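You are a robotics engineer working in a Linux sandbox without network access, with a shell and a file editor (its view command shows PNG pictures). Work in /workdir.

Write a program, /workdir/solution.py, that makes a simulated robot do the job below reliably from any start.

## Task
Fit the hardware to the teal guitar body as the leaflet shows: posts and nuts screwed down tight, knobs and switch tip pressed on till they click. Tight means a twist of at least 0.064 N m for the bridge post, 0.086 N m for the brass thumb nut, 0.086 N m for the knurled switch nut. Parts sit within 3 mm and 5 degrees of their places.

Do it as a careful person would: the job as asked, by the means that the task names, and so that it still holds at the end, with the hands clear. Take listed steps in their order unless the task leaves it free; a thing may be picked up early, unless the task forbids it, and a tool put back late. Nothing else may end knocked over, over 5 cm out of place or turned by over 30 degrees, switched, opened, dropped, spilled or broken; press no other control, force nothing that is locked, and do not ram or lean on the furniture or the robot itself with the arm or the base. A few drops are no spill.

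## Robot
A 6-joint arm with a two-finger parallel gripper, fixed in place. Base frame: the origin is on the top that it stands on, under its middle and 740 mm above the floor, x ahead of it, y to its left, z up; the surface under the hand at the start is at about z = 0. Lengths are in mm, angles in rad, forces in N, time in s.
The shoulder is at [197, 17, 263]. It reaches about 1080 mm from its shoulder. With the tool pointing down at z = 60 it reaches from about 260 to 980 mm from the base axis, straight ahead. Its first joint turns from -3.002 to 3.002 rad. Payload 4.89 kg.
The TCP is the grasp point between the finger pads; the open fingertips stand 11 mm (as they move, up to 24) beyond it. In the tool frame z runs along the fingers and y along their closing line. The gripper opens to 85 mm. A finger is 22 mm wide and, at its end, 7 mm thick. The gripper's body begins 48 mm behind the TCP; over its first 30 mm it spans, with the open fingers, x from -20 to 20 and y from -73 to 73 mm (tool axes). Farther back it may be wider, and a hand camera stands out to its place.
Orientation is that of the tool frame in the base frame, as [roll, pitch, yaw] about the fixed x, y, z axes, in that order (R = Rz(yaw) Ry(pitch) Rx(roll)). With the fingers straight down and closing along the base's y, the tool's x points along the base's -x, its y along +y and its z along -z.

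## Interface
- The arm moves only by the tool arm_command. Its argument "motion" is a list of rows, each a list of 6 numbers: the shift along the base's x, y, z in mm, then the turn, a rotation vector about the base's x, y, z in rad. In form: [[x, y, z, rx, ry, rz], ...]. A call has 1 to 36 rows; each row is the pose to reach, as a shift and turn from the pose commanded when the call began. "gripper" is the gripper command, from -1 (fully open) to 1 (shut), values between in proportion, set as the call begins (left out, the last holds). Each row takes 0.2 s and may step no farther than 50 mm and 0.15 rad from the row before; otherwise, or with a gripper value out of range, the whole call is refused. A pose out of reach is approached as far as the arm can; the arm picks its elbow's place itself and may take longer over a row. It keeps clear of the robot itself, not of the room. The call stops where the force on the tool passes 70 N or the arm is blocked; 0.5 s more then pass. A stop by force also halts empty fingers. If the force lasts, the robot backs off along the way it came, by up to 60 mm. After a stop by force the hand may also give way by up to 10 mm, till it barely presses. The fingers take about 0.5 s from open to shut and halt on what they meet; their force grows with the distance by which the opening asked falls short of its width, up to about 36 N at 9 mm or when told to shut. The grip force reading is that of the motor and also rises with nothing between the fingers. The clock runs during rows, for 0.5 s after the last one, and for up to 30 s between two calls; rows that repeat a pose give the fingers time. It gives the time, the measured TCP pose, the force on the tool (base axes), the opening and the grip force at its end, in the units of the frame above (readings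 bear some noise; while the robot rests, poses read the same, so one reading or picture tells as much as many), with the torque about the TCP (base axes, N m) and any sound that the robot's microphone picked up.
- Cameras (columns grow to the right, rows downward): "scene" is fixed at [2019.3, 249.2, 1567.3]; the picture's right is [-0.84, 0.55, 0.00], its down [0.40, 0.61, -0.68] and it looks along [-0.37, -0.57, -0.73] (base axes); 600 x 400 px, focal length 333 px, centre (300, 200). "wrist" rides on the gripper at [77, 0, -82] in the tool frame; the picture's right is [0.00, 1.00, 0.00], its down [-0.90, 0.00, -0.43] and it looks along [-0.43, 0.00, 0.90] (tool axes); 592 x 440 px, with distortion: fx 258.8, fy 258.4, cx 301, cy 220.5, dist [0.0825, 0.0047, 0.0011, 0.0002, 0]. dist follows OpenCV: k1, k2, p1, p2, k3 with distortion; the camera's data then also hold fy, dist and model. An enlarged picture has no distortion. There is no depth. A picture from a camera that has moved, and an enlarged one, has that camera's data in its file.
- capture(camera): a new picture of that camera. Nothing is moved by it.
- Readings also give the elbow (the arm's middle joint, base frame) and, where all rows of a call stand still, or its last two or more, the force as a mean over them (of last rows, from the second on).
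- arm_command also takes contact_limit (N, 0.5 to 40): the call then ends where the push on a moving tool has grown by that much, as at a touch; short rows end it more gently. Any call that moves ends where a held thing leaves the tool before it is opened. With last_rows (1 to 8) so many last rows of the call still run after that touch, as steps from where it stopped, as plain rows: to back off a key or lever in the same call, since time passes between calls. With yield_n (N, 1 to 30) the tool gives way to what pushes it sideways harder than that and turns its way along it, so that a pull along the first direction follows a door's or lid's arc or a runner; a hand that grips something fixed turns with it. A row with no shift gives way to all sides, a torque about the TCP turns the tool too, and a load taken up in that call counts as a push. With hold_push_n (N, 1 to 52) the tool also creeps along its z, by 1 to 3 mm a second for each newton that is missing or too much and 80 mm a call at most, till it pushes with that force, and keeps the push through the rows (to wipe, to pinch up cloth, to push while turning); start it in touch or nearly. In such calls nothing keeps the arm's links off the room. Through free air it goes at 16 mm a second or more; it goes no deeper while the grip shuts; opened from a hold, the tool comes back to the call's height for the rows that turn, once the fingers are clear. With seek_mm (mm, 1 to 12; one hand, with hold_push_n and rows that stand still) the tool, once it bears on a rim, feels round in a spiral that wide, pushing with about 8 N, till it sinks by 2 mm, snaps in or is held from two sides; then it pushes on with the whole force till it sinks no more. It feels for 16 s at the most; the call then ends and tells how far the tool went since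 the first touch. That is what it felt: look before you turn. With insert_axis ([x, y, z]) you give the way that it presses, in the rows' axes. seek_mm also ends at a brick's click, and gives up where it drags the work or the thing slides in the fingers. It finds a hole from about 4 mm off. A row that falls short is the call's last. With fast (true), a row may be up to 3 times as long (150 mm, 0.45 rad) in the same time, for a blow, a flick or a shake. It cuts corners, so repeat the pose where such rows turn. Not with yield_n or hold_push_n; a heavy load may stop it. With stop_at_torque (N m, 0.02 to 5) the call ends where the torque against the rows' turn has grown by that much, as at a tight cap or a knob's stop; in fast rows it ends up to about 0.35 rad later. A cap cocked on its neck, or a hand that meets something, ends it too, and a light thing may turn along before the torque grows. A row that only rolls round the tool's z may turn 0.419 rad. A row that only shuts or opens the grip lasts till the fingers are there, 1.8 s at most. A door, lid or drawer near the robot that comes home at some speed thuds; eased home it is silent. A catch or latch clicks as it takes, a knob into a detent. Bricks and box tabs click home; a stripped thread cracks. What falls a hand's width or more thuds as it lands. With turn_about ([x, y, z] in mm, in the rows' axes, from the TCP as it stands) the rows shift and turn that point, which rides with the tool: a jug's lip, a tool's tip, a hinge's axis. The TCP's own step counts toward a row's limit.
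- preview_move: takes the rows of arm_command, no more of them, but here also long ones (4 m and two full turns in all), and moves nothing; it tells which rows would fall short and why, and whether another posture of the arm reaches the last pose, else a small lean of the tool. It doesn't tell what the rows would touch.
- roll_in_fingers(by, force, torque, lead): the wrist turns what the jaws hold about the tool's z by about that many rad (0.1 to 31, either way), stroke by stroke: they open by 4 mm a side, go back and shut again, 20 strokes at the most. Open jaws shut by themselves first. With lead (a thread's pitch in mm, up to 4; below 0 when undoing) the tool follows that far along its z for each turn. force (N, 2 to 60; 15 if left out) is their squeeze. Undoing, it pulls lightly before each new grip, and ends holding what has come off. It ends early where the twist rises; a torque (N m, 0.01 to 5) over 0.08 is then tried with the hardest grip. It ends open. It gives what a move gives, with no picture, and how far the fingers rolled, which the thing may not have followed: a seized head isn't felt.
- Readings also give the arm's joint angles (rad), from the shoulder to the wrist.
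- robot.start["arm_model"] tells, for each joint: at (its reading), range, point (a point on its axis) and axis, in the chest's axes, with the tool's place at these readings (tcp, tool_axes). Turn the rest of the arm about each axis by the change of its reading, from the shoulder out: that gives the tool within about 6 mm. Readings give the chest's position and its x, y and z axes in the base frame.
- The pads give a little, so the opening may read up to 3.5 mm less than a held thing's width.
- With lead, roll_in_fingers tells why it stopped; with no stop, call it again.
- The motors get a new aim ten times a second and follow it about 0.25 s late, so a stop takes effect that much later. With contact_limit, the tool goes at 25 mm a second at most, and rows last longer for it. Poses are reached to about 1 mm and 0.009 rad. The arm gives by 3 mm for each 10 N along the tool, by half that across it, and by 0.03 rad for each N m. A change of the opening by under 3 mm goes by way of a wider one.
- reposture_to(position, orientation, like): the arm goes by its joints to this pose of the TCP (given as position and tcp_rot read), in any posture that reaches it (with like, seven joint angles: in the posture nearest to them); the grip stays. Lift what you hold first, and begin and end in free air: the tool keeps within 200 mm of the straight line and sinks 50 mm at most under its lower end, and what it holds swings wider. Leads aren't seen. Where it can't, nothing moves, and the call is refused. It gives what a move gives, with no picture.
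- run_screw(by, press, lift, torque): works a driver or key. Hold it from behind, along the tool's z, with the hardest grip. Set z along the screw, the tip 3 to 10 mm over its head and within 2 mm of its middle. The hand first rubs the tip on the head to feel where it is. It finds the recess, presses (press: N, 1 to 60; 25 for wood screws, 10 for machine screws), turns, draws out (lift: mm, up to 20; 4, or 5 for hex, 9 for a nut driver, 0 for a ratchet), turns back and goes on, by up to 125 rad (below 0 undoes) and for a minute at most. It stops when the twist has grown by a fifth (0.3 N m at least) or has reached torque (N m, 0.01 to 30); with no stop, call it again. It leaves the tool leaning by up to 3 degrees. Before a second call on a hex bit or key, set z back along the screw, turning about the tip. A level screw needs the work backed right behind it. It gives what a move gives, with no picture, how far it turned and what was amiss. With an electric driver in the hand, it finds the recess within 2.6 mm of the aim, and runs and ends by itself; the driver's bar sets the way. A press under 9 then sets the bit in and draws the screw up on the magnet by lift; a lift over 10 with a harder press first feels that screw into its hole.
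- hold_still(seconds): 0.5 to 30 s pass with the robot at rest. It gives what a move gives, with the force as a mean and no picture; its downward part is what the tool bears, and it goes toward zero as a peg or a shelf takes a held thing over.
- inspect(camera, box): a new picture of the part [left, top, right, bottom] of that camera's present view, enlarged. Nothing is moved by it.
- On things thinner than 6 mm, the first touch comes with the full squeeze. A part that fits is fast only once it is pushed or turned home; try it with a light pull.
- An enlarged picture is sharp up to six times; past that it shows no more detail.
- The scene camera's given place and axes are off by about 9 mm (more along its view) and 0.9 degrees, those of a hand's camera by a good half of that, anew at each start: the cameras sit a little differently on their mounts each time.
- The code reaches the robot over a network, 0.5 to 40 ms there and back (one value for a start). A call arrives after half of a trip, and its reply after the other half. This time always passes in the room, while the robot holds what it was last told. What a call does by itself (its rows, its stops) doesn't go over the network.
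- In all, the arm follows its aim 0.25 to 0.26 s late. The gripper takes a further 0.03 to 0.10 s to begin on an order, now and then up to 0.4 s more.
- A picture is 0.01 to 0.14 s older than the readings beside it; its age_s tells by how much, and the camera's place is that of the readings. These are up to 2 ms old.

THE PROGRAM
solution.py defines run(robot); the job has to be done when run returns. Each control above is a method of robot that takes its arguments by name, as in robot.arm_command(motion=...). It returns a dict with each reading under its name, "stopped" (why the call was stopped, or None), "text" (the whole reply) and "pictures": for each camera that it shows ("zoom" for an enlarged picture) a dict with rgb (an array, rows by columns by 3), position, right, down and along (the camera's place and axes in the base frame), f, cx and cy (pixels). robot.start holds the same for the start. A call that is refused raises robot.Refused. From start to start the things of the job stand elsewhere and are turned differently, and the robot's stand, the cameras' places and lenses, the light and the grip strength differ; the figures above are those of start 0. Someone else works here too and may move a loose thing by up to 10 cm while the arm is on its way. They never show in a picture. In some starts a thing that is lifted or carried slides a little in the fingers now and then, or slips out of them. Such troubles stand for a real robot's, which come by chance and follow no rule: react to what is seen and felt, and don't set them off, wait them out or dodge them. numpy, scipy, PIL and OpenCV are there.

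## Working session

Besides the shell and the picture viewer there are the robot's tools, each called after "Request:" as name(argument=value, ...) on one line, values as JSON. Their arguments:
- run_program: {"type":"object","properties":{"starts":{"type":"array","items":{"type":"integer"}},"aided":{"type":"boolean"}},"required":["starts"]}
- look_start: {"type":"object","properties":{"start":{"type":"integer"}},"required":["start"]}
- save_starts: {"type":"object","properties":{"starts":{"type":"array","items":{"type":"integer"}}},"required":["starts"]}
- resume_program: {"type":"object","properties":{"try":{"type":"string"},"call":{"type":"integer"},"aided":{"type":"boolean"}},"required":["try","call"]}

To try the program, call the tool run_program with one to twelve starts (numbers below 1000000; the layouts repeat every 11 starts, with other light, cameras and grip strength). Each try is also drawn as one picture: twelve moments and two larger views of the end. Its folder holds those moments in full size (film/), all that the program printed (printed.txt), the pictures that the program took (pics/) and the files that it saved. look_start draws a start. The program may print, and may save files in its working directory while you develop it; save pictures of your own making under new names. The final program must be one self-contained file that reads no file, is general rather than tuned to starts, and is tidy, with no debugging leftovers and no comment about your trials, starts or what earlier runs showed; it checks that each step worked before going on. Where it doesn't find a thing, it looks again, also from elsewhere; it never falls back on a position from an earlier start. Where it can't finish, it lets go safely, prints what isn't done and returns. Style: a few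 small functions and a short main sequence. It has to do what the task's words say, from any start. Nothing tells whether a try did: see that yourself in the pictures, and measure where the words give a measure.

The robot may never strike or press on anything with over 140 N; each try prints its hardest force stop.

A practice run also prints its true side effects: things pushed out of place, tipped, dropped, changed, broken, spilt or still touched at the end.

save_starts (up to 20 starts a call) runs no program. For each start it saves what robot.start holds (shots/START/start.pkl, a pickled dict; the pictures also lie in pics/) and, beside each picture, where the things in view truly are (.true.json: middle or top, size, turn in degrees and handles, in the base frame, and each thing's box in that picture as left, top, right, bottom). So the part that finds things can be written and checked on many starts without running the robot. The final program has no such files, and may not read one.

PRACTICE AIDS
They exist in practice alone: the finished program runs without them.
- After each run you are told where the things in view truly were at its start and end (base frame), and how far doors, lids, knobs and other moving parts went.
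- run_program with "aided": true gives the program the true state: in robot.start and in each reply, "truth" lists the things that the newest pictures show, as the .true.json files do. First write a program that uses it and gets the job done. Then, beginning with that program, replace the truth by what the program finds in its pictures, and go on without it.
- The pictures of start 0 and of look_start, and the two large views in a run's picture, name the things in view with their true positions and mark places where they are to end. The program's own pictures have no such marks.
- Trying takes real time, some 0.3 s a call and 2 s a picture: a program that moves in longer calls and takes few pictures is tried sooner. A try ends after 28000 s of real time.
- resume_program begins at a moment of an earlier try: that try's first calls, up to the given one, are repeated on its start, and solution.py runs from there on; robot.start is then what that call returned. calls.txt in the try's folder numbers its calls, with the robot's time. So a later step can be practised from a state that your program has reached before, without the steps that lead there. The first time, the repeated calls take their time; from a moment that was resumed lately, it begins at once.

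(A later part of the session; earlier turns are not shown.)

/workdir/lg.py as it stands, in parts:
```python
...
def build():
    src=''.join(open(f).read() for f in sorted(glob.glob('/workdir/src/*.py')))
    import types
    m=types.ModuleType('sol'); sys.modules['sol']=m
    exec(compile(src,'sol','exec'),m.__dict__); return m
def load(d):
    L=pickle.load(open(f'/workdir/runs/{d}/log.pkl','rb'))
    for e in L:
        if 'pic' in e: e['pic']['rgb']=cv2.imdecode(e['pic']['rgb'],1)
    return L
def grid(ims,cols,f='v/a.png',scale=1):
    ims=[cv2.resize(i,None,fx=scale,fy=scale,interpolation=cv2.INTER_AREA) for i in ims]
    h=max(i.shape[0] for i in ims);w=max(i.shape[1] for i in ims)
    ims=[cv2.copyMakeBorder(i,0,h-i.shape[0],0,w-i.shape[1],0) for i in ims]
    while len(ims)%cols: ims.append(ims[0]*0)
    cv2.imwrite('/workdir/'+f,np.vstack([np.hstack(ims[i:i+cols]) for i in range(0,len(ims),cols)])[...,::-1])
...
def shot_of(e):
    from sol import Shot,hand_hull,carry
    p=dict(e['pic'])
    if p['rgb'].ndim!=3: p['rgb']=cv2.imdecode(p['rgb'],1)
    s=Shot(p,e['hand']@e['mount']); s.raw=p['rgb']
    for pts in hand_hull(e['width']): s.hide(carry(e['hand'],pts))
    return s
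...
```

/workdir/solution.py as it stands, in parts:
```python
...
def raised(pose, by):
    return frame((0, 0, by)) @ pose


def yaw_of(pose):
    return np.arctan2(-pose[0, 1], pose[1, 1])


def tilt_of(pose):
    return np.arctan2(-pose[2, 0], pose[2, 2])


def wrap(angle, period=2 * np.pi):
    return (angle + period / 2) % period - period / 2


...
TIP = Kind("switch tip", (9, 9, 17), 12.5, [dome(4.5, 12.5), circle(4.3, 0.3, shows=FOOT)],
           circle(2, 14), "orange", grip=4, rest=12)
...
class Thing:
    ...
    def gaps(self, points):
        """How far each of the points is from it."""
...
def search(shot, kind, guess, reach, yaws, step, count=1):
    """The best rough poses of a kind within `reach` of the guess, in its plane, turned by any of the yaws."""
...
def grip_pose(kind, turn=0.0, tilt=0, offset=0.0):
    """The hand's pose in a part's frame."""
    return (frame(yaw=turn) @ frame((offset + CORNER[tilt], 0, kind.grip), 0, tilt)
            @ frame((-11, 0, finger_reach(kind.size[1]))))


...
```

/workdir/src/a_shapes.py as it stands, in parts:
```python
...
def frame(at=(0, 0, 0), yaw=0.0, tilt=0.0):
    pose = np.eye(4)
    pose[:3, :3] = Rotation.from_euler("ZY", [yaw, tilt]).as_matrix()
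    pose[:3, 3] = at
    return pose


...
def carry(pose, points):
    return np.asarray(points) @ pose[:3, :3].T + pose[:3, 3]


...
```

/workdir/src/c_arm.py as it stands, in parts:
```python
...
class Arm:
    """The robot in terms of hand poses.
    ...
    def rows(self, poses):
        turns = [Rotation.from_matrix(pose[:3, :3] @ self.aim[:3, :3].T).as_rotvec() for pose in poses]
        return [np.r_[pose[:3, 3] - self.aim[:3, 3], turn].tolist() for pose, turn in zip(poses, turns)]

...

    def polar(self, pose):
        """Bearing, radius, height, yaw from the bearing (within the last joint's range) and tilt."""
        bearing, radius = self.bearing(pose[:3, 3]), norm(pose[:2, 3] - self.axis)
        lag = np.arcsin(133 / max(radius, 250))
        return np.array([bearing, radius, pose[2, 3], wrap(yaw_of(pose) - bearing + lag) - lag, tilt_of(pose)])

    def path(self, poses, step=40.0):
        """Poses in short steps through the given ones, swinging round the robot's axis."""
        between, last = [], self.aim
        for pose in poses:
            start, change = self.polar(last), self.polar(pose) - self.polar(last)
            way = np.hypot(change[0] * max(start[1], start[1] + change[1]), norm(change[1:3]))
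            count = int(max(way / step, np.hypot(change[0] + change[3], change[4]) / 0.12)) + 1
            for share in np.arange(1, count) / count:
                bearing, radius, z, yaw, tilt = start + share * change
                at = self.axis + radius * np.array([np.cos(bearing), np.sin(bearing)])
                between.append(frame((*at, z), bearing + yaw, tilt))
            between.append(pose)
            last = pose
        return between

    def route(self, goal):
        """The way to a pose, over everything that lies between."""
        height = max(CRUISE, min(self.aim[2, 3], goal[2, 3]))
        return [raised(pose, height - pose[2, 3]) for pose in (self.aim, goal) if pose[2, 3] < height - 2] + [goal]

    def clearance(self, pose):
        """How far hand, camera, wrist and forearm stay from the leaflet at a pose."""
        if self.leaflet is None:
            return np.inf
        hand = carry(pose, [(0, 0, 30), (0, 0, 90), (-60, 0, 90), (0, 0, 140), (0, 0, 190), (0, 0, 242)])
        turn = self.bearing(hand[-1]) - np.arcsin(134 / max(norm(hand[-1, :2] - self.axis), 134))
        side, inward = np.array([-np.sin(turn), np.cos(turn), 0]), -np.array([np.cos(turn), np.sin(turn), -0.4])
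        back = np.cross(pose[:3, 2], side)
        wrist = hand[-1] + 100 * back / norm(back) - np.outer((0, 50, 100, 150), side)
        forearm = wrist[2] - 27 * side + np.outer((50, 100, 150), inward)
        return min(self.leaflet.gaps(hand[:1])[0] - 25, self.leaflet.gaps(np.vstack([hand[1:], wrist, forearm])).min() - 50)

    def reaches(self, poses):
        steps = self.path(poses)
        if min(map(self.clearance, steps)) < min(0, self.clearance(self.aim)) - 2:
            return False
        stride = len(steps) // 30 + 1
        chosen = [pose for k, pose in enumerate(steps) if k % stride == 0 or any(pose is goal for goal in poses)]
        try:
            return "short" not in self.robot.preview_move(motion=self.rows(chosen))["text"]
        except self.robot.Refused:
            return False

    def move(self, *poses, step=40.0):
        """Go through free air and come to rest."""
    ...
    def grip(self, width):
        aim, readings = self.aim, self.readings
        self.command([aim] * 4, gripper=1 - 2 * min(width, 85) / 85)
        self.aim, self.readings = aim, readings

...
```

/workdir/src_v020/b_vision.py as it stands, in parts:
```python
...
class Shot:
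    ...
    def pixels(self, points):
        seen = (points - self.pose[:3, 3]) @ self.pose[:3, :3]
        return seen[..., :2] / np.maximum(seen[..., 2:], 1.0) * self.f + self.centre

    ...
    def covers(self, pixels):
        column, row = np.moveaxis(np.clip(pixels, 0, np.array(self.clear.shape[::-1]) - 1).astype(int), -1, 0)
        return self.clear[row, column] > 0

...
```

```bash
cd /workdir && cat src/g_place.py build.py hook.py dv.sh; cat lg.py vt.py tb.py sec.py
```

```text
# ---------------------------------------------------------------- fitting

TWIST = 0.15    # N m to which posts and nuts are tightened


@dataclass(eq=False)
class Seat:
    kind: Kind
    at: tuple           # in the body's frame
    entry: float        # height of the part's underside when it meets its mate
    rests: float        # when it has gone as far as it goes freely
    home: float         # and in the end
    lead: float = 0.0   # pitch of its thread
    clicks: bool = False


SEATS = [
    *(Seat(POST, at, 44, 37, 32, lead=1.25) for at in BUSHINGS),
    Seat(TAILPIECE, (-46, 0), 64, 46, 46),
    *(Seat(THUMB_NUT, at, 64, 63.5, 58, lead=1.0) for at in STUDS),
    Seat(JACK_CUP, JACK, TOP, 22, 22),
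    Seat(BRIDGE, (0, 0), 62, 50, 50),
    Seat(DISC, SWITCH, 52, TOP, TOP),
    Seat(SWITCH_NUT, SWITCH, 52, 50, 44, lead=1.0),
    *(Seat(kind, at, TOP, 32, 32) for kind, at in zip((SILVER_PICKUP, SLIM_PICKUP, BLACK_PICKUP), CAVITIES)),
    *(Seat(kind, at, 54, TOP, TOP) for kind, at in zip((WIDE_RING, SLIM_RING, WIDE_RING), CAVITIES)),
    Seat(TIP, SWITCH, 68.7, 62, 59, clicks=True),
    *(Seat(KNOB, at, 56.2, 48, 45, clicks=True) for at in POTS),
]


def plan_turn(arm, bench, seat, held):
    """The yaw on the body that the part is to have: the easiest for a round one, else the nearest to its own."""
    def hand(turn):
        return bench.body @ frame((*seat.at, seat.home), turn) @ inv(held)

    if seat.kind.round:
        turns = sorted(np.radians(np.arange(0, 360, 15)), key=lambda turn: awkwardness(arm, bench, hand(turn)))
    else:
        turns = sorted((np.pi / 2, -np.pi / 2), key=lambda turn: abs(wrap(yaw_of(hand(turn)) - yaw_of(arm.pose))))
    for turn in turns:
        if arm.reaches(arm.route(raised(hand(turn), HOVER)) + [hand(turn)]):
            return turn
    raise Trouble("its seat is out of reach")


def in_hand(arm, kind, held):
    """The part's pose in the hand, where it may have slid."""
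    if arm.width < kind.size[1] - 4:
        raise Trouble("it slipped out of the fingers")
    pose = arm.pose @ held
    shot = arm.shoot(carry(pose, (0, 0, kind.face)), 1.35 * kind.size[0] + 15)
    seen, share = fit(shot, kind.edges, pose, kind.free, 1.0)
    print('  in hand',held[:3,3],change_of(inv(pose)@seen),round(share,2),arm.width)  # dev
    if share > 0.6 and norm(seen[:3, 3] - pose[:3, 3]) < 0.3:
        return inv(arm.pose) @ seen
    for free in ((X,Y,Z), (X,Y,Z,PITCH)):  # dev
        p,s=fit(shot,kind.edges,pose,free,3); print('  SLID',change_of(inv(pose)@p),round(s,2))  # dev
    guesses = [pose @ frame((x, 0, z), 0, tilt) for x, z, tilt in product((-4, 0, 4), (-6, -3, 0), (-0.15, 0, 0.15))]
    seen, share = max((fit(shot, kind.edges, guess, (X, Z, PITCH), 2.5) for guess in guesses), key=lambda found: found[1])
    print('  SLID best',change_of(inv(pose)@seen),round(share,2))  # dev
    if share < 0.5:
        raise Trouble("it has turned in the fingers")
    return inv(arm.pose) @ seen


def sight_seat(arm, bench, seat, held):
    """Note the body's pose as it shows from beside the seat, past the held part. Returns whether it showed."""
    shot = arm.shoot(carry(bench.body, (*seat.at, TOP)), 200)
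    shot.hide(carry(arm.pose @ held, seat.kind.hull))
    body, share = max((fit(shot, bench.marks, bench.body, FLAT, window) for window in (1.5, 5)), key=lambda found: found[1])
    d=inv(bench.body@frame((*seat.at,0)))@body@frame((*seat.at,0)); print('  body',shot.idx,d[:2,3],round(np.degrees(yaw_of(d)),2),round(share,2),body[:2,3],round(np.degrees(yaw_of(body)),2))  # dev
    if share > 0.45:
        bench.body = body
    return share > 0.45


def insert(arm, bench, seat, held):
    """Bring the held part to its seat and let it down onto its mate. Returns the seat's pose."""
    kind, summit = seat.kind, 68.7 if seat.at == SWITCH else seat.entry
    lowest = max(seat.rests - 1.5, TOP + 1 - kind.grip + (2 if kind is DISC else 0)) if kind in (DISC, JACK_CUP) else seat.rests - 1.5

    def tell(tag):  # dev
        p=inv(target)@arm.pose@held; print('  ',tag,p[:3,3],round(np.degrees(yaw_of(p)),2),arm.force,arm.reply['wrist_torque'],arm.width,(arm.stopped or '')[:40])  # dev
    for _ in range(3):
        turn = plan_turn(arm, bench, seat, held)
        view = bench.body @ frame((*seat.at, summit + 40), turn) @ frame((20 + 25 * tilt_of(arm.pose), 0, 0)) @ inv(held)
        arm.move(*arm.route(view))
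        held = in_hand(arm, kind, held)
        if not sight_seat(arm, bench, seat, held):
            bench.relocate()
            continue
        target = bench.body @ frame((*seat.at, 0), turn)
        hand = target @ inv(held)
        arm.move(raised(hand, summit + 10))
        arm.settle(raised(hand, seat.entry + 2), 3)
        tell('above')  # dev
        short = arm.sink(raised(hand, lowest), 10, 1.2)
        tell('sunk')  # dev
        if short > 3.5:
            print('  STUCK')  # dev
            arm.shoot(carry(arm.pose@held,(0,0,0)),1.35*kind.size[0]+15)  # dev
            arm.feel(12)
            tell('felt')  # dev
            short = arm.pose[2, 3] - raised(hand, lowest)[2, 3]
        if short < 3.5:
            break
        arm.lift(summit + 10 - (arm.pose @ held)[2, 3], 3)
    else:
        raise Trouble("it did not go onto its mate")
    if seat.clicks:
        for force in (15,25):
            arm.sink(raised(hand, seat.home - force/3), force, 0.7)
            tell('pressed')  # dev
            if 'click' in arm.text: break
    return target


def screw_down(arm, bench, seat):
    """Turn a part that sits on its thread till it is tight."""
    kind = seat.kind
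    if tilt_of(arm.pose) > 0.05:
        arm.grip(kind.size[1] + SLACK)
        arm.lift(40)
        turn = plan_turn(arm, bench, seat, inv(grip_pose(kind)))
        take(arm, Thing(kind, bench.body @ frame((*seat.at, seat.rests), turn)), grip_pose(kind))
    for _ in range(6):
        arm.note(arm.robot.roll_in_fingers(by=20, force=20, torque=TWIST, lead=seat.lead))
        print('  rolled',arm.reply['fingers rolled'],(inv(bench.body@frame((*seat.at,0)))@arm.pose)[:3,3]-grip_pose(kind)[:3,3],arm.stopped)  # dev
        if arm.stopped and "twist" in arm.stopped:
            return
    raise Trouble("it did not get tight")


def check(arm, bench, seat, target):
    """Look whether the part is home. Returns its pose in the body's frame."""
    home = raised(target, seat.home)
    arm.lift(45, 12)
    arm.shoot(carry(home,(0,0,0)),170)  # dev
    pose = measure(arm, seat.kind, home, 4)
    if norm(pose[:3, 3] - home[:3, 3]) > 2.2 or abs(yaw_of(inv(home) @ pose)) > 0.05:
        raise Trouble("it is not home")
    return frame((*seat.at, seat.home)) if seat.kind.round else inv(bench.body) @ pose


def install(arm, bench, seat):
    kind = seat.kind
    thing = bench.find(kind)
    held = take(arm, thing, plan_grip(arm, bench, thing))
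    bench.things.remove(thing)
    try:
        arm.lift(30)
        target = insert(arm, bench, seat, held)
    except Trouble as trouble:
        print('  TROUBLE while holding:',trouble,arm.width,arm.pose[:3,3])  # dev
        arm.shoot(carry(arm.pose@held,(0,0,0)),1.35*kind.size[0]+35)  # dev
        arm.shoot(carry(arm.pose,(0,0,-100)),2000)  # dev
        arm.grip(0)
        if arm.width > kind.size[1] - 4:
            put_back(arm, thing, held)
        raise
    if seat.lead:
        screw_down(arm, bench, seat)
    else:
        arm.grip(kind.size[1] + SLACK)
    bench.mount(Thing(kind, check(arm, bench, seat, target)))


def run(robot):
    arm = Arm(robot)
    body = find_body(arm)
    arm.leaflet = find_leaflet(arm, body)
    print('leaflet',(inv(body)@arm.leaflet.pose@inv(LEAN))[:2,3],round(np.degrees(yaw_of(inv(body)@arm.leaflet.pose@inv(LEAN)))),arm.leaflet.merit)  # dev
    bench = Bench(arm, calibrate(arm, body), [seat.kind for seat in SEATS])
    print('body',bench.body[:3,3],np.degrees(yaw_of(bench.body)))  # dev
    _leaflet(arm,bench)  # dev
    for seat in SEATS:
        if not _wanted(seat): continue  # dev
        for _ in range(2):
            print(seat.kind.name, seat.at, arm.reply['clock'])  # dev
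            try:
                install(arm, bench, seat)
                break
            except Trouble as trouble:
                print("TROUBLE", trouble)
                arm.shoot(carry(arm.pose,(0,0,-30)),150)  # dev
                arm.grip(max(arm.width, seat.kind.size[1]) + SLACK)
                arm.lift(max(20, CRUISE - arm.pose[2, 3]))
                arm.shoot(carry(arm.pose,(0,0,-100)),250)  # dev
                bench.things = []
    arm.look(carry(bench.body,(40,-20,TOP)),330,420,1.5)  # dev
import sys,glob,re
src=''.join(open(f).read().rstrip('\n')+'\n\n\n' for f in sorted(glob.glob('/workdir/src/*.py'))).rstrip('\n')+'\n'
if sys.argv[1]=='final':
    src=''.join(l for l in src.splitlines(True) if not l.rstrip().endswith('# dev'))
else:
    only=sys.argv[2] if len(sys.argv)>2 else 'range(20)'
    src+='\n\n'+open('/workdir/hook.py').read()+f'\ndef _wanted(seat): return [s is seat for s in SEATS].index(True) in {only}\n'
open('/workdir/solution.py','w').write(src)


# ======== development hooks
import pickle as _pk, time as _tm
np.set_printoptions(precision=2,suppress=True,linewidth=200)
_LOG=[]
_shoot=Arm.shoot
def _shoot2(self,point,span):
    rob=self.robot
    class W:
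        def inspect(s,**k):
            s.r=rob.inspect(**k); return s.r
    self.robot=w=W()
    try: shot=_shoot(self,point,span)
    finally: self.robot=rob
    p=dict(w.r['pictures']['zoom']); p['rgb']=cv2.imencode('.png',p['rgb'])[1]
    import sys
    f=sys._getframe(1); tag=f.f_code.co_name+'<'+f.f_back.f_code.co_name
    _LOG.append(dict(pic=p,hand=self.pose.copy(),mount=self.mount.copy(),point=np.array(point),span=span,truth=w.r.get('truth'),tag=tag,clock=self.reply['clock'],width=self.width))
    shot.idx=len(_LOG)-1
    return shot
Arm.shoot=_shoot2
_run=run
def run(robot):
    try: _run(robot)
    finally:
        _pk.dump(_LOG,open('log.pkl','wb')); print('\n'*1+'.'*3000)
_STD={'clock','position','tcp_rot','ft_force','mean force','wrist_torque','grip_width','grip_force','joint angles','elbow','chest position','chest axes',"joints allow a turn about the tool's z of",'fingers rolled','strokes','stopped','stops so far'}
_note=Arm.note
def _note2(self,reply):
    _note(self,reply)
    if reply.get('clock',0)>0:
        for l in reply['text'].splitlines():
            if l.split(':')[0] not in _STD and 'force on the tool changed' not in l: print('   >>',reply['clock'],l[:150])
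Arm.note=_note2
_CMD=[]
_command=Arm.command
def _command2(self,poses,**o):
    aim=self.aim.copy(); _command(self,poses,**o)
    _CMD.append(dict(aim=aim,goal=poses[-1].copy(),pose=self.pose.copy(),stopped=self.stopped,opt=o,clock=self.reply['clock'],width=self.width,force=self.force,joints=self.reply['joint angles'],elbow=self.reply['elbow']))
Arm.command=_command2
_run2=run
def run(robot):
    try: _run2(robot)
    finally: _pk.dump(_CMD,open('cmd.pkl','wb'))
def _leaflet(arm,bench):
    if arm.look(carry(bench.body,(40,0,0)),400,2000,-2.0,(0.3,0.1)) is None: arm.look(carry(bench.body,(40,0,0)),400,2000)
    for p in ((-100,-70,0),(100,-70,0),(-100,70,0),(100,70,0)): arm.shoot(carry(arm.leaflet.pose,p),260)
_install=install
def install(*a):
    try: return _install(*a)
    except Trouble: raise
    except Exception:
        import traceback; print(traceback.format_exc()); raise Trouble('EXCEPTION')
python /workdir/build.py dev && python - <<F
s=open('/workdir/solution.py').read()
i=s.index('# ======== development hooks')
open('/workdir/solution.py','w').write(s[:i]+open('/workdir/$1').read()+'\n'+s[i:])
F
import pickle,cv2,numpy as np,glob,sys
def build():
    src=''.join(open(f).read() for f in sorted(glob.glob('/workdir/src/*.py')))
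    import types
    m=types.ModuleType('sol'); sys.modules['sol']=m
    exec(compile(src,'sol','exec'),m.__dict__); return m
def load(d):
    L=pickle.load(open(f'/workdir/runs/{d}/log.pkl','rb'))
    for e in L:
        if 'pic' in e: e['pic']['rgb']=cv2.imdecode(e['pic']['rgb'],1)
    return L
def grid(ims,cols,f='v/a.png',scale=1):
    ims=[cv2.resize(i,None,fx=scale,fy=scale,interpolation=cv2.INTER_AREA) for i in ims]
    h=max(i.shape[0] for i in ims);w=max(i.shape[1] for i in ims)
    ims=[cv2.copyMakeBorder(i,0,h-i.shape[0],0,w-i.shape[1],0) for i in ims]
    while len(ims)%cols: ims.append(ims[0]*0)
    cv2.imwrite('/workdir/'+f,np.vstack([np.hstack(ims[i:i+cols]) for i in range(0,len(ims),cols)])[...,::-1])
np.set_printoptions(precision=2,suppress=True,linewidth=200)
def shot_of(e):
    from sol import Shot,hand_hull,carry
    p=dict(e['pic'])
    if p['rgb'].ndim!=3: p['rgb']=cv2.imdecode(p['rgb'],1)
    s=Shot(p,e['hand']@e['mount']); s.raw=p['rgb']
    for pts in hand_hull(e['width']): s.hide(carry(e['hand'],pts))
    return s
def overlay(s,edges,pose,txt='',col=(255,0,255)):
    from sol import showing,carry
    im=s.raw.copy(); pts,_=showing(edges,pose,s)
    for u,v in s.pixels(carry(pose,pts)): cv2.circle(im,(int(round(u*8)),int(round(v*8))),10,col,-1,cv2.LINE_AA,3)
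    cv2.putText(im,txt,(5,25),0,0.8,(255,255,0),2); return im
from lg import *
# vt.py cols scale run:i,j,k run:i-j ...
ims=[]
for a in sys.argv[3:]:
    r,ix=a.split(':'); L=load(r); idx=[]
    for p in ix.split(','):
        idx+=list(range(int(p.split('-')[0]),int(p.split('-')[-1])+1))
    for i in idx:
        e=L[i]; im=e['pic']['rgb'].copy(); cv2.putText(im,f"{r[-3:]} {i} {e['tag'][:18]} {e['clock']:.0f}",(5,25),0,0.8,(255,255,0),2); ims.append(im)
grid(ims,int(sys.argv[1]),scale=float(sys.argv[2]))
import sys,glob,re
for d in sorted(glob.glob(f'/workdir/runs/{sys.argv[1]}_*')):
    print('==',d.split('/')[-1]); part=None; shown=None
    for l in open(d+'/printed.txt'):
        l=l.rstrip()
        if re.match(r'[a-z ]+ \(.*\) [\d.]+$',l): part=l; continue
        if 'stops so far' in l or 'heard: snap' in l or 'heard: pop' in l: continue
        if re.search(r'TROUBLE|STUCK|>>|Trace|Error|felt|relocate|Not done|LOST',l):
            if part!=shown: print(' *',part); shown=part
            print('    ',l.strip()[:int(sys.argv[2]) if len(sys.argv)>2 else 130])
import sys,re
# sec.py run t0 t1
t0,t1=float(sys.argv[2]),float(sys.argv[3]); on=False
for l in open(f'/workdir/runs/{sys.argv[1]}/printed.txt'):
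    m=re.match(r'[a-z ]+ \(.*\) ([\d.]+)$',l.rstrip())
    if m: on=t0-1<=float(m[1])<=t1+1
    if on and 'stops so far' not in l and not l.startswith('...') and not (l.startswith('survey') and len(sys.argv)<5): print(l.rstrip()[:150 if not l.startswith('survey') else 900])
```

```bash
cd /workdir && python - <<'F'
from lg import *
ims=[]
for s in range(110,121):
    L=load(f'021_start{s}')
    ix=[i for i,e in enumerate(L) if e['tag'].startswith('_leaflet')]
    print(s,ix)
    if s in (111,114):
        ims+= [L[i]['pic']['rgb'] for i in ix]
grid(ims,4,scale=0.8)
F
ls runs/021_start110 runs/021_start110/pics | head -30; cat start0/pics/000_wrist.json; python -c "
import pickle
s=pickle.load(open('/workdir/shots/0/start.pkl','rb'))
print(s['arm_model']); print(s['text'])"
```

```text
110 [8, 9, 10, 11]
111 [8, 9, 10, 11]
112 [8, 9, 10, 11]
113 [8, 9, 10, 11]
114 [8, 9, 10, 11]
115 [8, 9, 10, 11]
116 [8, 9, 10, 11]
117 [8, 9, 10, 11]
118 [8, 9, 10, 11]
119 [8, 9, 10, 11]
120 [8, 9, 10, 11]
runs/021_start110:
calls.txt
cmd.pkl
film
film.png
log.pkl
pics
printed.txt
solution.py

runs/021_start110/pics:
000_scene.json
000_scene.png
000_wrist.json
000_wrist.png
004_zoom.json
004_zoom.png
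008_zoom.json
008_zoom.png
012_zoom.json
012_zoom.png
016_zoom.json
016_zoom.png
020_zoom.json
020_zoom.png
024_zoom.json
024_zoom.png
032_zoom.json
032_zoom.png
036_zoom.json
{"position": [173.4, -458.1, 370.5], "right": [0.0006, 1.0, -0.0022], "down": [0.9021, 0.0005, 0.4316], "along": [0.4316, -0.0022, -0.9021], "f": 258.8, "cx": 301.0, "cy": 220.5, "fy": 258.4, "dist": [0.0825, 0.0047, 0.0011, 0.0002, 0], "model": "radial", "age_s": 0.028}{'at': [-1.45019, 0.04311, 0.0, 1.93889, 1.98217, 1.5708, -1.45037], 'range': [[-2.96706, 2.96706], [-1.65806, 1.95477], [0.0, 0.0], [0.03491, 2.86234], [-1.15192, 4.76475], [-2.96706, 2.96706], [-3.05433, 3.05433]], 'point': [[60.0, 0.0, 0.0], [197.0, 16.6, 0.0], [197.0, 16.6, 0.0], [69.2, -17.4, 424.6], [112.4, -374.1, 267.9], [238.4, -358.8, 267.9], [250.5, -458.1, 167.9]], 'axis': [[0.0, 0.0, 1.0], [0.9927, 0.1203, 0.0], [0.0, 0.0, 0.0], [0.9927, 0.1203, 0.0], [-0.9927, -0.1203, 0.0], [-0.1203, 0.9927, 0.0], [0.0, 0.0, -1.0]], 'slides': [False, False, False, False, False, False, False], 'tcp': [250.5, -458.1, 25.9], 'tool_axes': [[-1.0, -0.0002, 0.0], [-0.0002, 1.0, 0.0], [0.0, 0.0, -1.0]]}
clock: 0.0
position: [250.7, -457.9, 288.9]
tcp_rot: [-3.142, 0.0, 3.141]
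ft_force: [0.1, -0.4, -0.5]
wrist_torque: [0.0, -0.04, 0.01]
grip_width: 85.1
grip_force: 0.1
joint angles: [-1.45, 0.044, 0.0, 1.939, 1.983, 1.571, -1.45]
elbow: [68.7, -15.3, 686.1]
chest position: [0.2, -0.1, 263.0]
chest axes: [[1.0, 0.0004, 0.0], [-0.0004, 1.0, 0.0], [0.0, 0.0, 1.0]]
```

View /workdir/v/a.png

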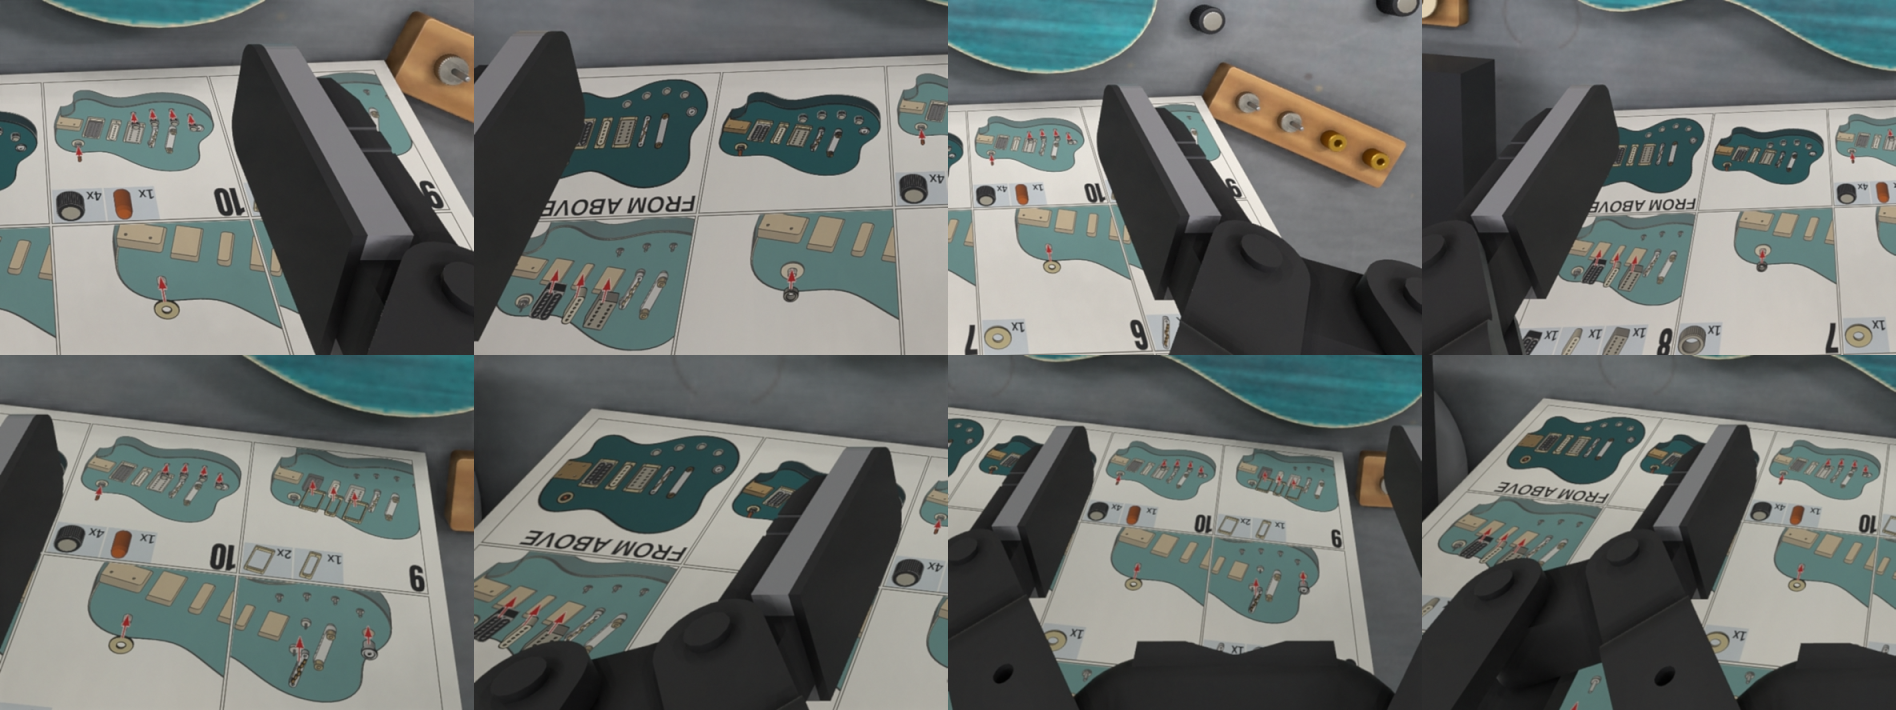

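```bash
cd /workdir && python - <<'F'
from lg import *
S=build()
import re
ims=[]
for s in range(110,121):
    L=load(f'021_start{s}')
    t=open(f'runs/021_start{s}/printed.txt').read()
    # rectify from the shots, using the shot points as the leaflet frame
    P=[L[i]['point'] for i in range(8,12)]
    ex=(P[1]-P[0])/200; ey=(P[2]-P[0])/140; c=np.mean(P,axis=0)
    u,v=np.meshgrid(np.arange(-215,215,0.45),np.arange(60,-155,-0.45))
    pts=c+u[...,None]*ex+v[...,None]*ey
    out=np.zeros(u.shape+(3,),np.float32); w=np.zeros(u.shape)
    for i in range(8,12):
        sh=shot_of(L[i]); px=sh.pixels(pts); m=sh.covers(px)
        im=cv2.remap(sh.raw,px.astype(np.float32),None,cv2.INTER_CUBIC)
        out[m&(w==0)]=im[m&(w==0)]; w[m]=1
    out=out.astype(np.uint8); cv2.putText(out,str(s),(5,25),0,0.8,(255,255,0),2); ims.append(out)
grid(ims,3,scale=0.68)
F
```

```text
(no output)
```

View /workdir/v/a.png

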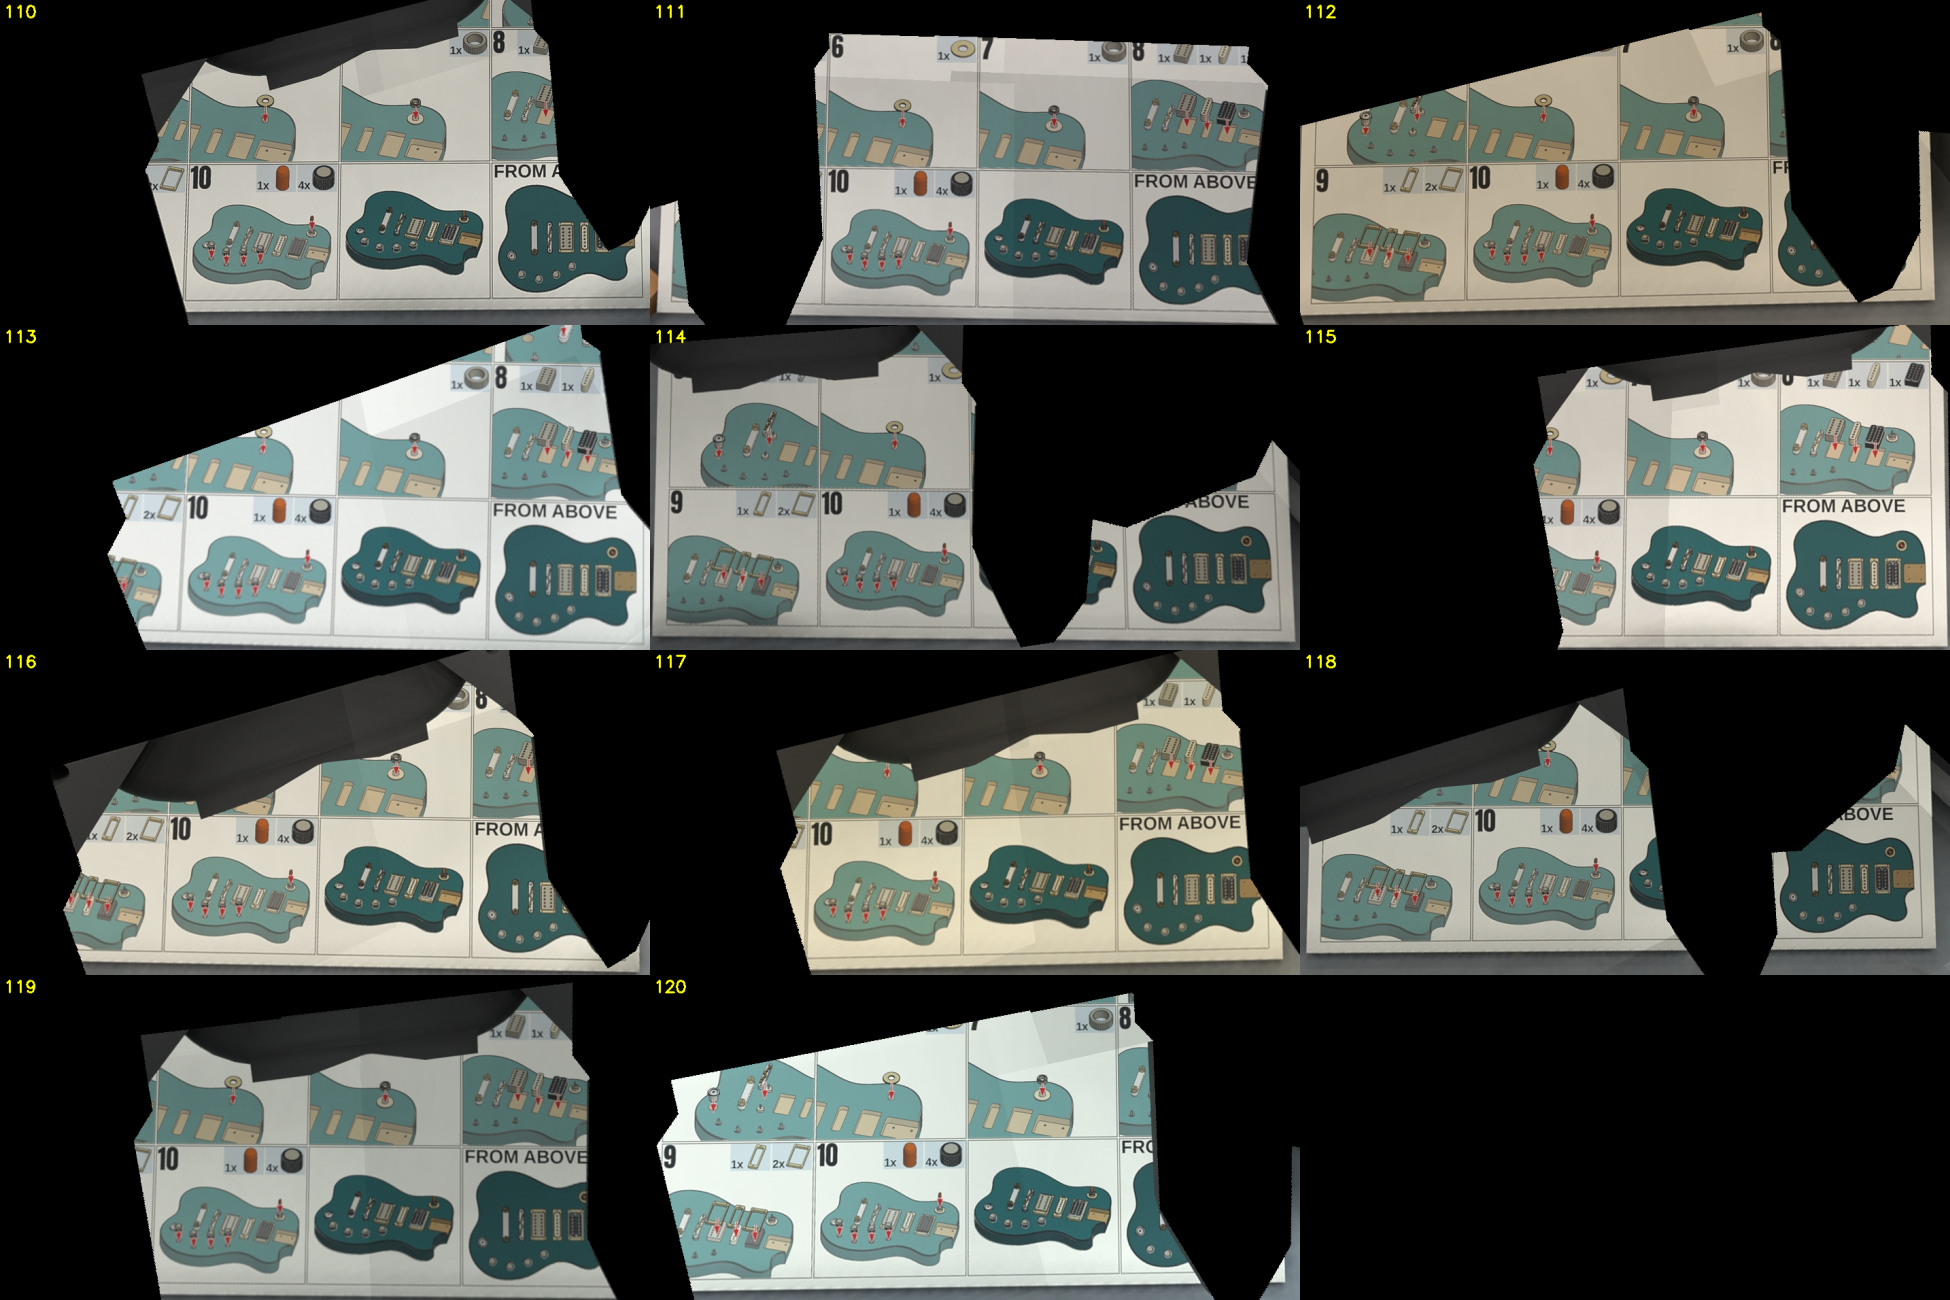

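```bash
cd /workdir && python tb.py 021 110 | grep -B1 -E "no way|robot's body|joint 6|==" | head -90
```

```text
== 021_start110
--
     felt [ 0.19 -0.44 32.55] -0.09 [-0.94 -0.08  5.18] [-0.01, 0.01, 0.0] 38.0 stopped in row 4: it sank and bears
== 021_start111
--
 * wide pickup ring (50, 0) 1408.2
     TROUBLE there is no way to grip it
== 021_start112
 * switch disc (186, 80) 834.9
     TROUBLE there is no way to grip it
 * switch disc (186, 80) 839.9
     TROUBLE there is no way to grip it
 * slim pickup ring (105, 0) 1271.2
     TROUBLE there is no way to grip it
--
     TROUBLE it was not found
== 021_start113
--
 * switch tip (186, 80) 1627.6
     TROUBLE there is no way to grip it
 * switch tip (186, 80) 1632.5
     TROUBLE there is no way to grip it
== 021_start114
--
 * switch tip (186, 80) 1811.3
     TROUBLE there is no way to grip it
 * switch tip (186, 80) 1816.8
     >> 1851.5 out of reach, approached as far as the arm can: row 9 (row 9: the arm would meet the robot's body; s
--
     felt [ 0.48  0.15 44.94] -0.23 [-0.06  0.14  6.85] [-0.02, 0.01, 0.02] 23.1 stopped in row 4: it sank and bear
== 021_start115
--
     TROUBLE it is not where it was expected
== 021_start116
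--
 * jack cup (-114, -52) 842.7
     >> 853.5 out of reach, approached as far as the arm can: row 1 (row 1: joint 6 at its end (1 is at the shoulde
--
 * wide pickup ring (160, 0) 1580.5
     TROUBLE there is no way to grip it
--
     relocate [ 310.47 -477.25    0.19] 89.83678027005696 0.6522457415967263
== 021_start117
--
 * switch tip (186, 80) 1315.2
     TROUBLE there is no way to grip it
--
     TROUBLE it is not where it was expected
== 021_start118
 * wide pickup ring (50, 0) 1153.5
     TROUBLE there is no way to grip it
--
     TROUBLE it is not where it was expected
== 021_start119
--
 * wide pickup ring (50, 0) 1238.5
     TROUBLE there is no way to grip it
--
     relocate [ 310.41 -477.52   -0.27] 90.19044193272035 0.6015266647683358
== 021_start120
--
 * wide pickup ring (50, 0) 1131.9
     TROUBLE there is no way to grip it
--
 * switch tip (186, 80) 1373.3
     TROUBLE there is no way to grip it
```

```bash
cd /workdir && for s in 110 112 113 115 117 120; do echo == $s; grep -E "^(body|leaflet)" runs/021_start$s/printed.txt; grep -m1 ^survey runs/021_start$s/printed.txt | python -c "
import sys,numpy as np
l=eval(sys.stdin.read()[7:])
for n,p,m in l:
    r=np.hypot(p[0]-60,p[1])
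    if r<330: print('  ',n,p,round(r),round(np.degrees(np.arctan2(p[1],p[0]-60))))
"; done; grep -n -m5 preview runs/021_start113/calls.txt | cut -c1-300
```

```text
== 110
leaflet [-26. 200.] -16 0.45205343
body [ 310.15 -480.04   -0.15] 90.00736958250154
   switch disc [190.3, -116.2, 20.0] 175 -42
   slim pickup ring [340.8, -81.8, 0.0] 292 -16
   wide pickup ring [312.5, -147.3, 0.0] 292 -30
   wide pickup ring [295.7, -17.4, 0.0] 236 -4
   switch parts holder [193.2, -74.3, 0.0] 153 -29
   switch nut [193.6, -68.4, 12.0] 150 -27
   switch tip [196.5, -26.6, 12.0] 139 -11
== 112
leaflet [ 34. 220.] -14 0.35553074
body [ 310.26 -479.89    0.03] 90.0804322610452
   switch disc [165.2, -112.3, 20.0] 154 -47
   slim pickup ring [300.2, -68.0, 0.0] 250 -16
   wide pickup ring [287.0, -148.2, 0.0] 271 -33
   switch nut [176.5, -65.6, 12.0] 134 -29
   switch parts holder [175.1, -71.3, 0.0] 135 -32
   switch tip [186.1, -24.8, 12.0] 129 -11
== 113
leaflet [-44. 240.] -24 0.47362918
body [ 310.19 -479.98   -0.23] 90.24980722066097
   switch disc [209.9, -118.2, 20.0] 191 -38
   slim pickup ring [307.3, -67.6, 0.0] 256 -15
   wide pickup ring [324.1, -150.4, 0.0] 304 -30
   wide pickup ring [313.6, 8.3, 0.0] 254 2
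   switch parts holder [190.9, -80.7, 0.0] 154 -32
   switch tip [169.2, -38.3, 12.0] 116 -19
   switch nut [188.1, -75.2, 12.0] 149 -30
== 115
leaflet [-62. 195.] -6 0.38451973
body [ 309.62 -479.99   -0.34] 90.17463415367568
   switch disc [199.7, -135.2, 20.0] 194 -44
   slim pickup ring [300.7, -92.4, 0.0] 258 -21
   wide pickup ring [309.2, -23.6, 0.0] 250 -5
   switch parts holder [195.6, -93.4, 0.0] 165 -35
   switch nut [195.1, -87.5, 12.0] 161 -33
   switch tip [191.1, -45.9, 12.0] 139 -19
== 117
leaflet [-38. 220.] -14 0.29933944
body [ 310.3  -480.11   -0.09] 90.34310348369154
   switch disc [182.2, -135.3, 20.0] 182 -48
   slim pickup ring [300.8, -88.7, 0.0] 257 -20
   wide pickup ring [303.9, -156.7, 0.0] 290 -33
   wide pickup ring [333.5, 5.9, 0.0] 274 1
   switch parts holder [178.5, -93.4, 0.0] 151 -38
   switch nut [178.0, -87.5, 12.0] 147 -37
   switch tip [174.4, -45.9, 12.0] 123 -22
== 120
leaflet [ 28. 220.] -10 0.5756371
body [ 310.35 -480.23    0.03] 90.6627833634456
   switch disc [198.3, -89.6, 20.0] 165 -33
   wide pickup ring [302.3, -182.2, 0.0] 303 -37
   wide pickup ring [308.3, 10.1, 0.0] 249 2
   slim pickup ring [292.4, -75.4, 0.0] 244 -18
   switch parts holder [182.1, -50.8, 0.0] 132 -23
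   switch tip [163.1, -6.7, 12.0] 103 -4
2:2 1.8 s preview_move
5:5 7.2 s preview_move
8:8 18.2 s preview_move
11:11 23.8 s preview_move
14:14 29.4 s preview_move
```

```bash
cd /workdir && cat > ik.py <<'F'
from lg import *
S=build()
from sol import *
axis=np.array([60.2,-0.1])
def posture(pose):
    centre=carry(pose,(0,0,242))
    d=centre[:2]-axis
    turn=np.arctan2(d[1],d[0])-np.arcsin(min(134/norm(d),1))
    out,side,up=frame(yaw=turn)[:3,:3].T
    back=np.cross(pose[:3,2],side); back/=norm(back)
    wrist=centre+100*back; shoulder=np.r_[axis,263]
    span=wrist-134*side-shoulder; D=norm(span)
    rise=np.arctan2(span[2],span@out)+np.arccos(np.clip((425**2+D*D-392**2)/(850*D),-1,1))
    elbow=shoulder+425*(np.cos(rise)*out+np.sin(rise)*up)
    q6=np.arctan2(-back@pose[:3,1],-back@pose[:3,0])
    q3=np.pi-np.arccos(np.clip((425**2+392**2-D*D)/(2*425*392),-1,1))
    return turn,np.pi/2-rise,q3,q6,elbow+7*side,wrist
if __name__=='__main__':
  for s in (110,114,120):
    C=pickle.load(open(f'runs/021_start{s}/cmd.pkl','rb'))
    E=[]
    for c in C:
        q0,q1,q3,q6,el,w=posture(c['pose']); j=c['joints']
        E.append([q0-j[0],q1-j[1],q3-j[3],q6-j[6],*(el-c['elbow'])])
    E=np.array(E); print(s,np.percentile(E,[0,50,100],axis=0).round(3))
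    J=np.array([c['joints'] for c in C]); print(J.min(0),J.max(0))
F
python ik.py; python - <<'F'
import pickle
s=pickle.load(open('/workdir/shots/0/start.pkl','rb')); print(s.keys())
F
cat shots/0/pics/000_scene.true.json | python -c "
import json,sys
for t in json.load(sys.stdin): print({k:v for k,v in t.items() if k!='box'})" | cut -c1-200 | head -40
```

```text
110 [[-0.   -0.01 -0.   -0.   -4.23 -4.33 -3.77]
 [-0.   -0.    0.   -0.    0.14  0.    0.07]
 [ 0.    0.    0.02  0.    4.29  3.49  4.37]]
[-1.68 -0.51  0.    0.06  1.09  1.27 -2.88] [-0.35  1.34  0.    2.78  3.15  2.23  2.93]
114 [[-0.   -0.01 -0.   -0.   -3.91 -4.55 -4.69]
 [ 0.   -0.    0.    0.   -0.05 -0.17 -0.11]
 [ 0.    0.    0.01  0.    4.68  3.67  3.85]]
[-0.08 -0.26  0.    0.11  1.1   1.27 -2.52] [1.41 1.3  0.   2.78 3.15 2.23 2.66]
120 [[-0.   -0.01 -0.   -0.   -4.75 -4.93 -4.89]
 [-0.   -0.    0.   -0.    0.23 -0.07  0.02]
 [ 0.    0.    0.01  0.    4.15  5.69  3.71]]
[-1.66 -0.56  0.    0.15  1.08  1.28 -2.51] [-0.33  1.31  0.    2.75  2.89  2.24  3.04]
dict_keys(['stopped', 'text', 'clock', 'position', 'tcp_rot', 'ft_force', 'wrist_torque', 'grip_width', 'grip_force', 'joint angles', 'elbow', 'chest position', 'chest axes', 'pictures', 'arm_model'])Traceback (most recent call last):
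  File "<string>", line 3, in <module>
    for t in json.load(sys.stdin): print({k:v for k,v in t.items() if k!='box'})
                                                         ^^^^^^^
AttributeError: 'str' object has no attribute 'items'
```

View /workdir/runs/021_start120/film.png

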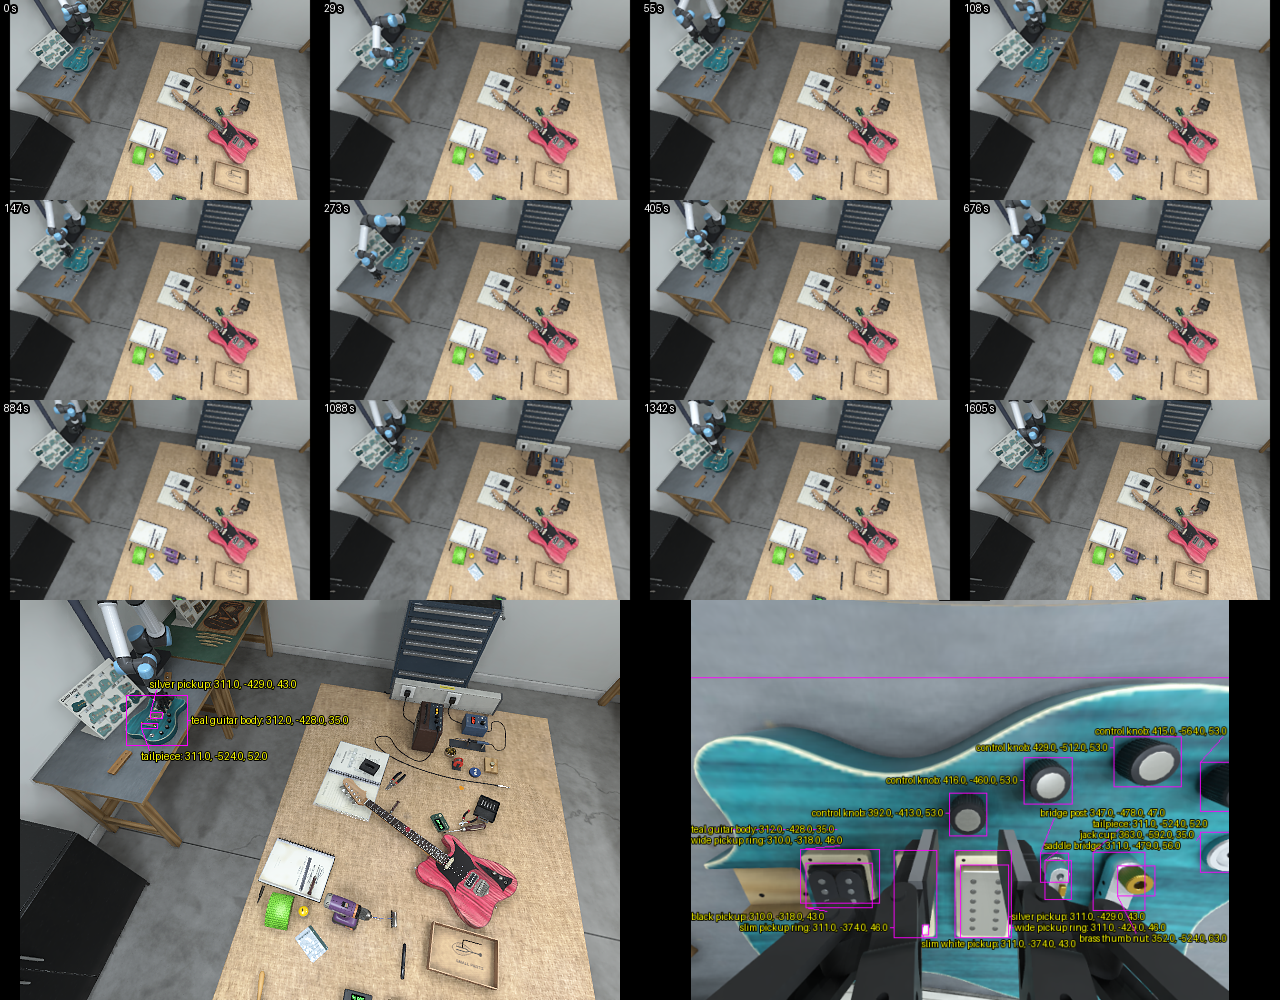

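```bash
cd /workdir && cp -r src src_v021 && python - <<'F'
p='src/c_arm.py'; s=open(p).read()
a=s.index('    def polar(self, pose):'); b=s.index('    def path(self')
s=s[:a]+'''    def posture(self, pose):
        """The angle of the last joint at a pose, and the corners of the arm from the TCP to the shoulder."""
        centre, shoulder = carry(pose, (0, 0, 242)), np.r_[self.axis, 263]
        turn = self.bearing(centre) - np.arcsin(134 / max(norm(centre[:2] - self.axis), 134))
        out, side, up = frame(yaw=turn)[:3, :3].T
        back = np.cross(pose[:3, 2], side)
        wrist = centre + 100 * back / norm(back)
        span = wrist - 134 * side - shoulder
        rise = np.arctan2(span[2], span @ out) + np.arccos(min((425 ** 2 - 392 ** 2 + span @ span) / (850 * norm(span)), 1))
        elbow = shoulder + 425 * (np.cos(rise) * out + np.sin(rise) * up)
        corners = [pose[:3, 3], centre, wrist, wrist - 127 * side, elbow + 7 * side, elbow + 138 * side, shoulder + 138 * side]
        return np.arctan2(-back @ pose[:3, 1], -back @ pose[:3, 0]), np.array(corners)

    def polar(self, pose):
        """Bearing, radius, height, yaw from the bearing (as the last joint has to turn) and tilt."""
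        bearing, roll = self.bearing(pose[:3, 3]), self.posture(pose)[0]
        return np.array([bearing, norm(pose[:2, 3] - self.axis), pose[2, 3], wrap(yaw_of(pose) - bearing + roll) - roll, tilt_of(pose)])

'''+s[b:]
a=s.index('        hand = carry(pose, [(0, 0, 30)'); b=s.index('    def reaches(self')
s=s[:a]+'''        corners = self.posture(pose)[1]
        hand = carry(pose, [(0, 0, 30), (0, 0, 90), (-60, 0, 90), (0, 0, 140), (0, 0, 190)])
        links = np.linspace(corners[1:-1], corners[2:], 12).reshape(-1, 3)
        return min(self.leaflet.gaps(hand[:1])[0] - 25, self.leaflet.gaps(np.vstack([hand[1:], links])).min() - 50)

'''+s[b:]
open(p,'w').write(s)
F
cat > e30.py <<'F'
def run(robot):
    import re
    arm=Arm(robot)
    arm.grip(40)
    over=frame((310,-320,100),np.pi)
    arm.move(*arm.route(over))
    def tell(tag,poses):
        steps=arm.path(poses); stride=len(steps)//30+1
        chosen=[p for k,p in enumerate(steps) if k%stride==0 or any(p is g for g in poses)]
        try: t=robot.preview_move(motion=arm.rows(chosen))['text']
        except robot.Refused as e: t='REFUSED '+str(e)
        m=re.search(r'row (\d+)',t); extra=''
        if m and 'short' in t:
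            p=chosen[int(m[1])-1]; extra=f"| first bad: polar {arm.polar(p)} q6 {arm.posture(p)[0]:.2f} of {len(chosen)}"
        print(tag,'q6 %.2f'%arm.posture(poses[-1])[0],t.replace('\n',' / ')[:330],extra)
    for at,yaw in (((309,-23.6),0.0),((309,-23.6),1.57),((309,-23.6),3.14),((309,-23.6),-1.57),((292,-75),0.0),((292,-75),-1.57),((292,-75),1.57),((292,-75),3.14)):
        g=frame((*at,20),yaw); tell(f'ring {at} {yaw}',arm.route(raised(g,60))+[g])
    for tilt in (0.6,0.75):
      for yaw in range(90,300,30):
        g=frame((163,-7,12))@grip_pose(TIP,np.radians(yaw),tilt); tell(f'tip {yaw} {tilt}',arm.route(raised(g,60))+[g])
F
bash dv.sh e30.py; sed -i 's/^def _leaflet/def _leaflet/' solution.py; python -c "import ast;ast.parse(open('/workdir/solution.py').read())"
```

```text
(no output)
```

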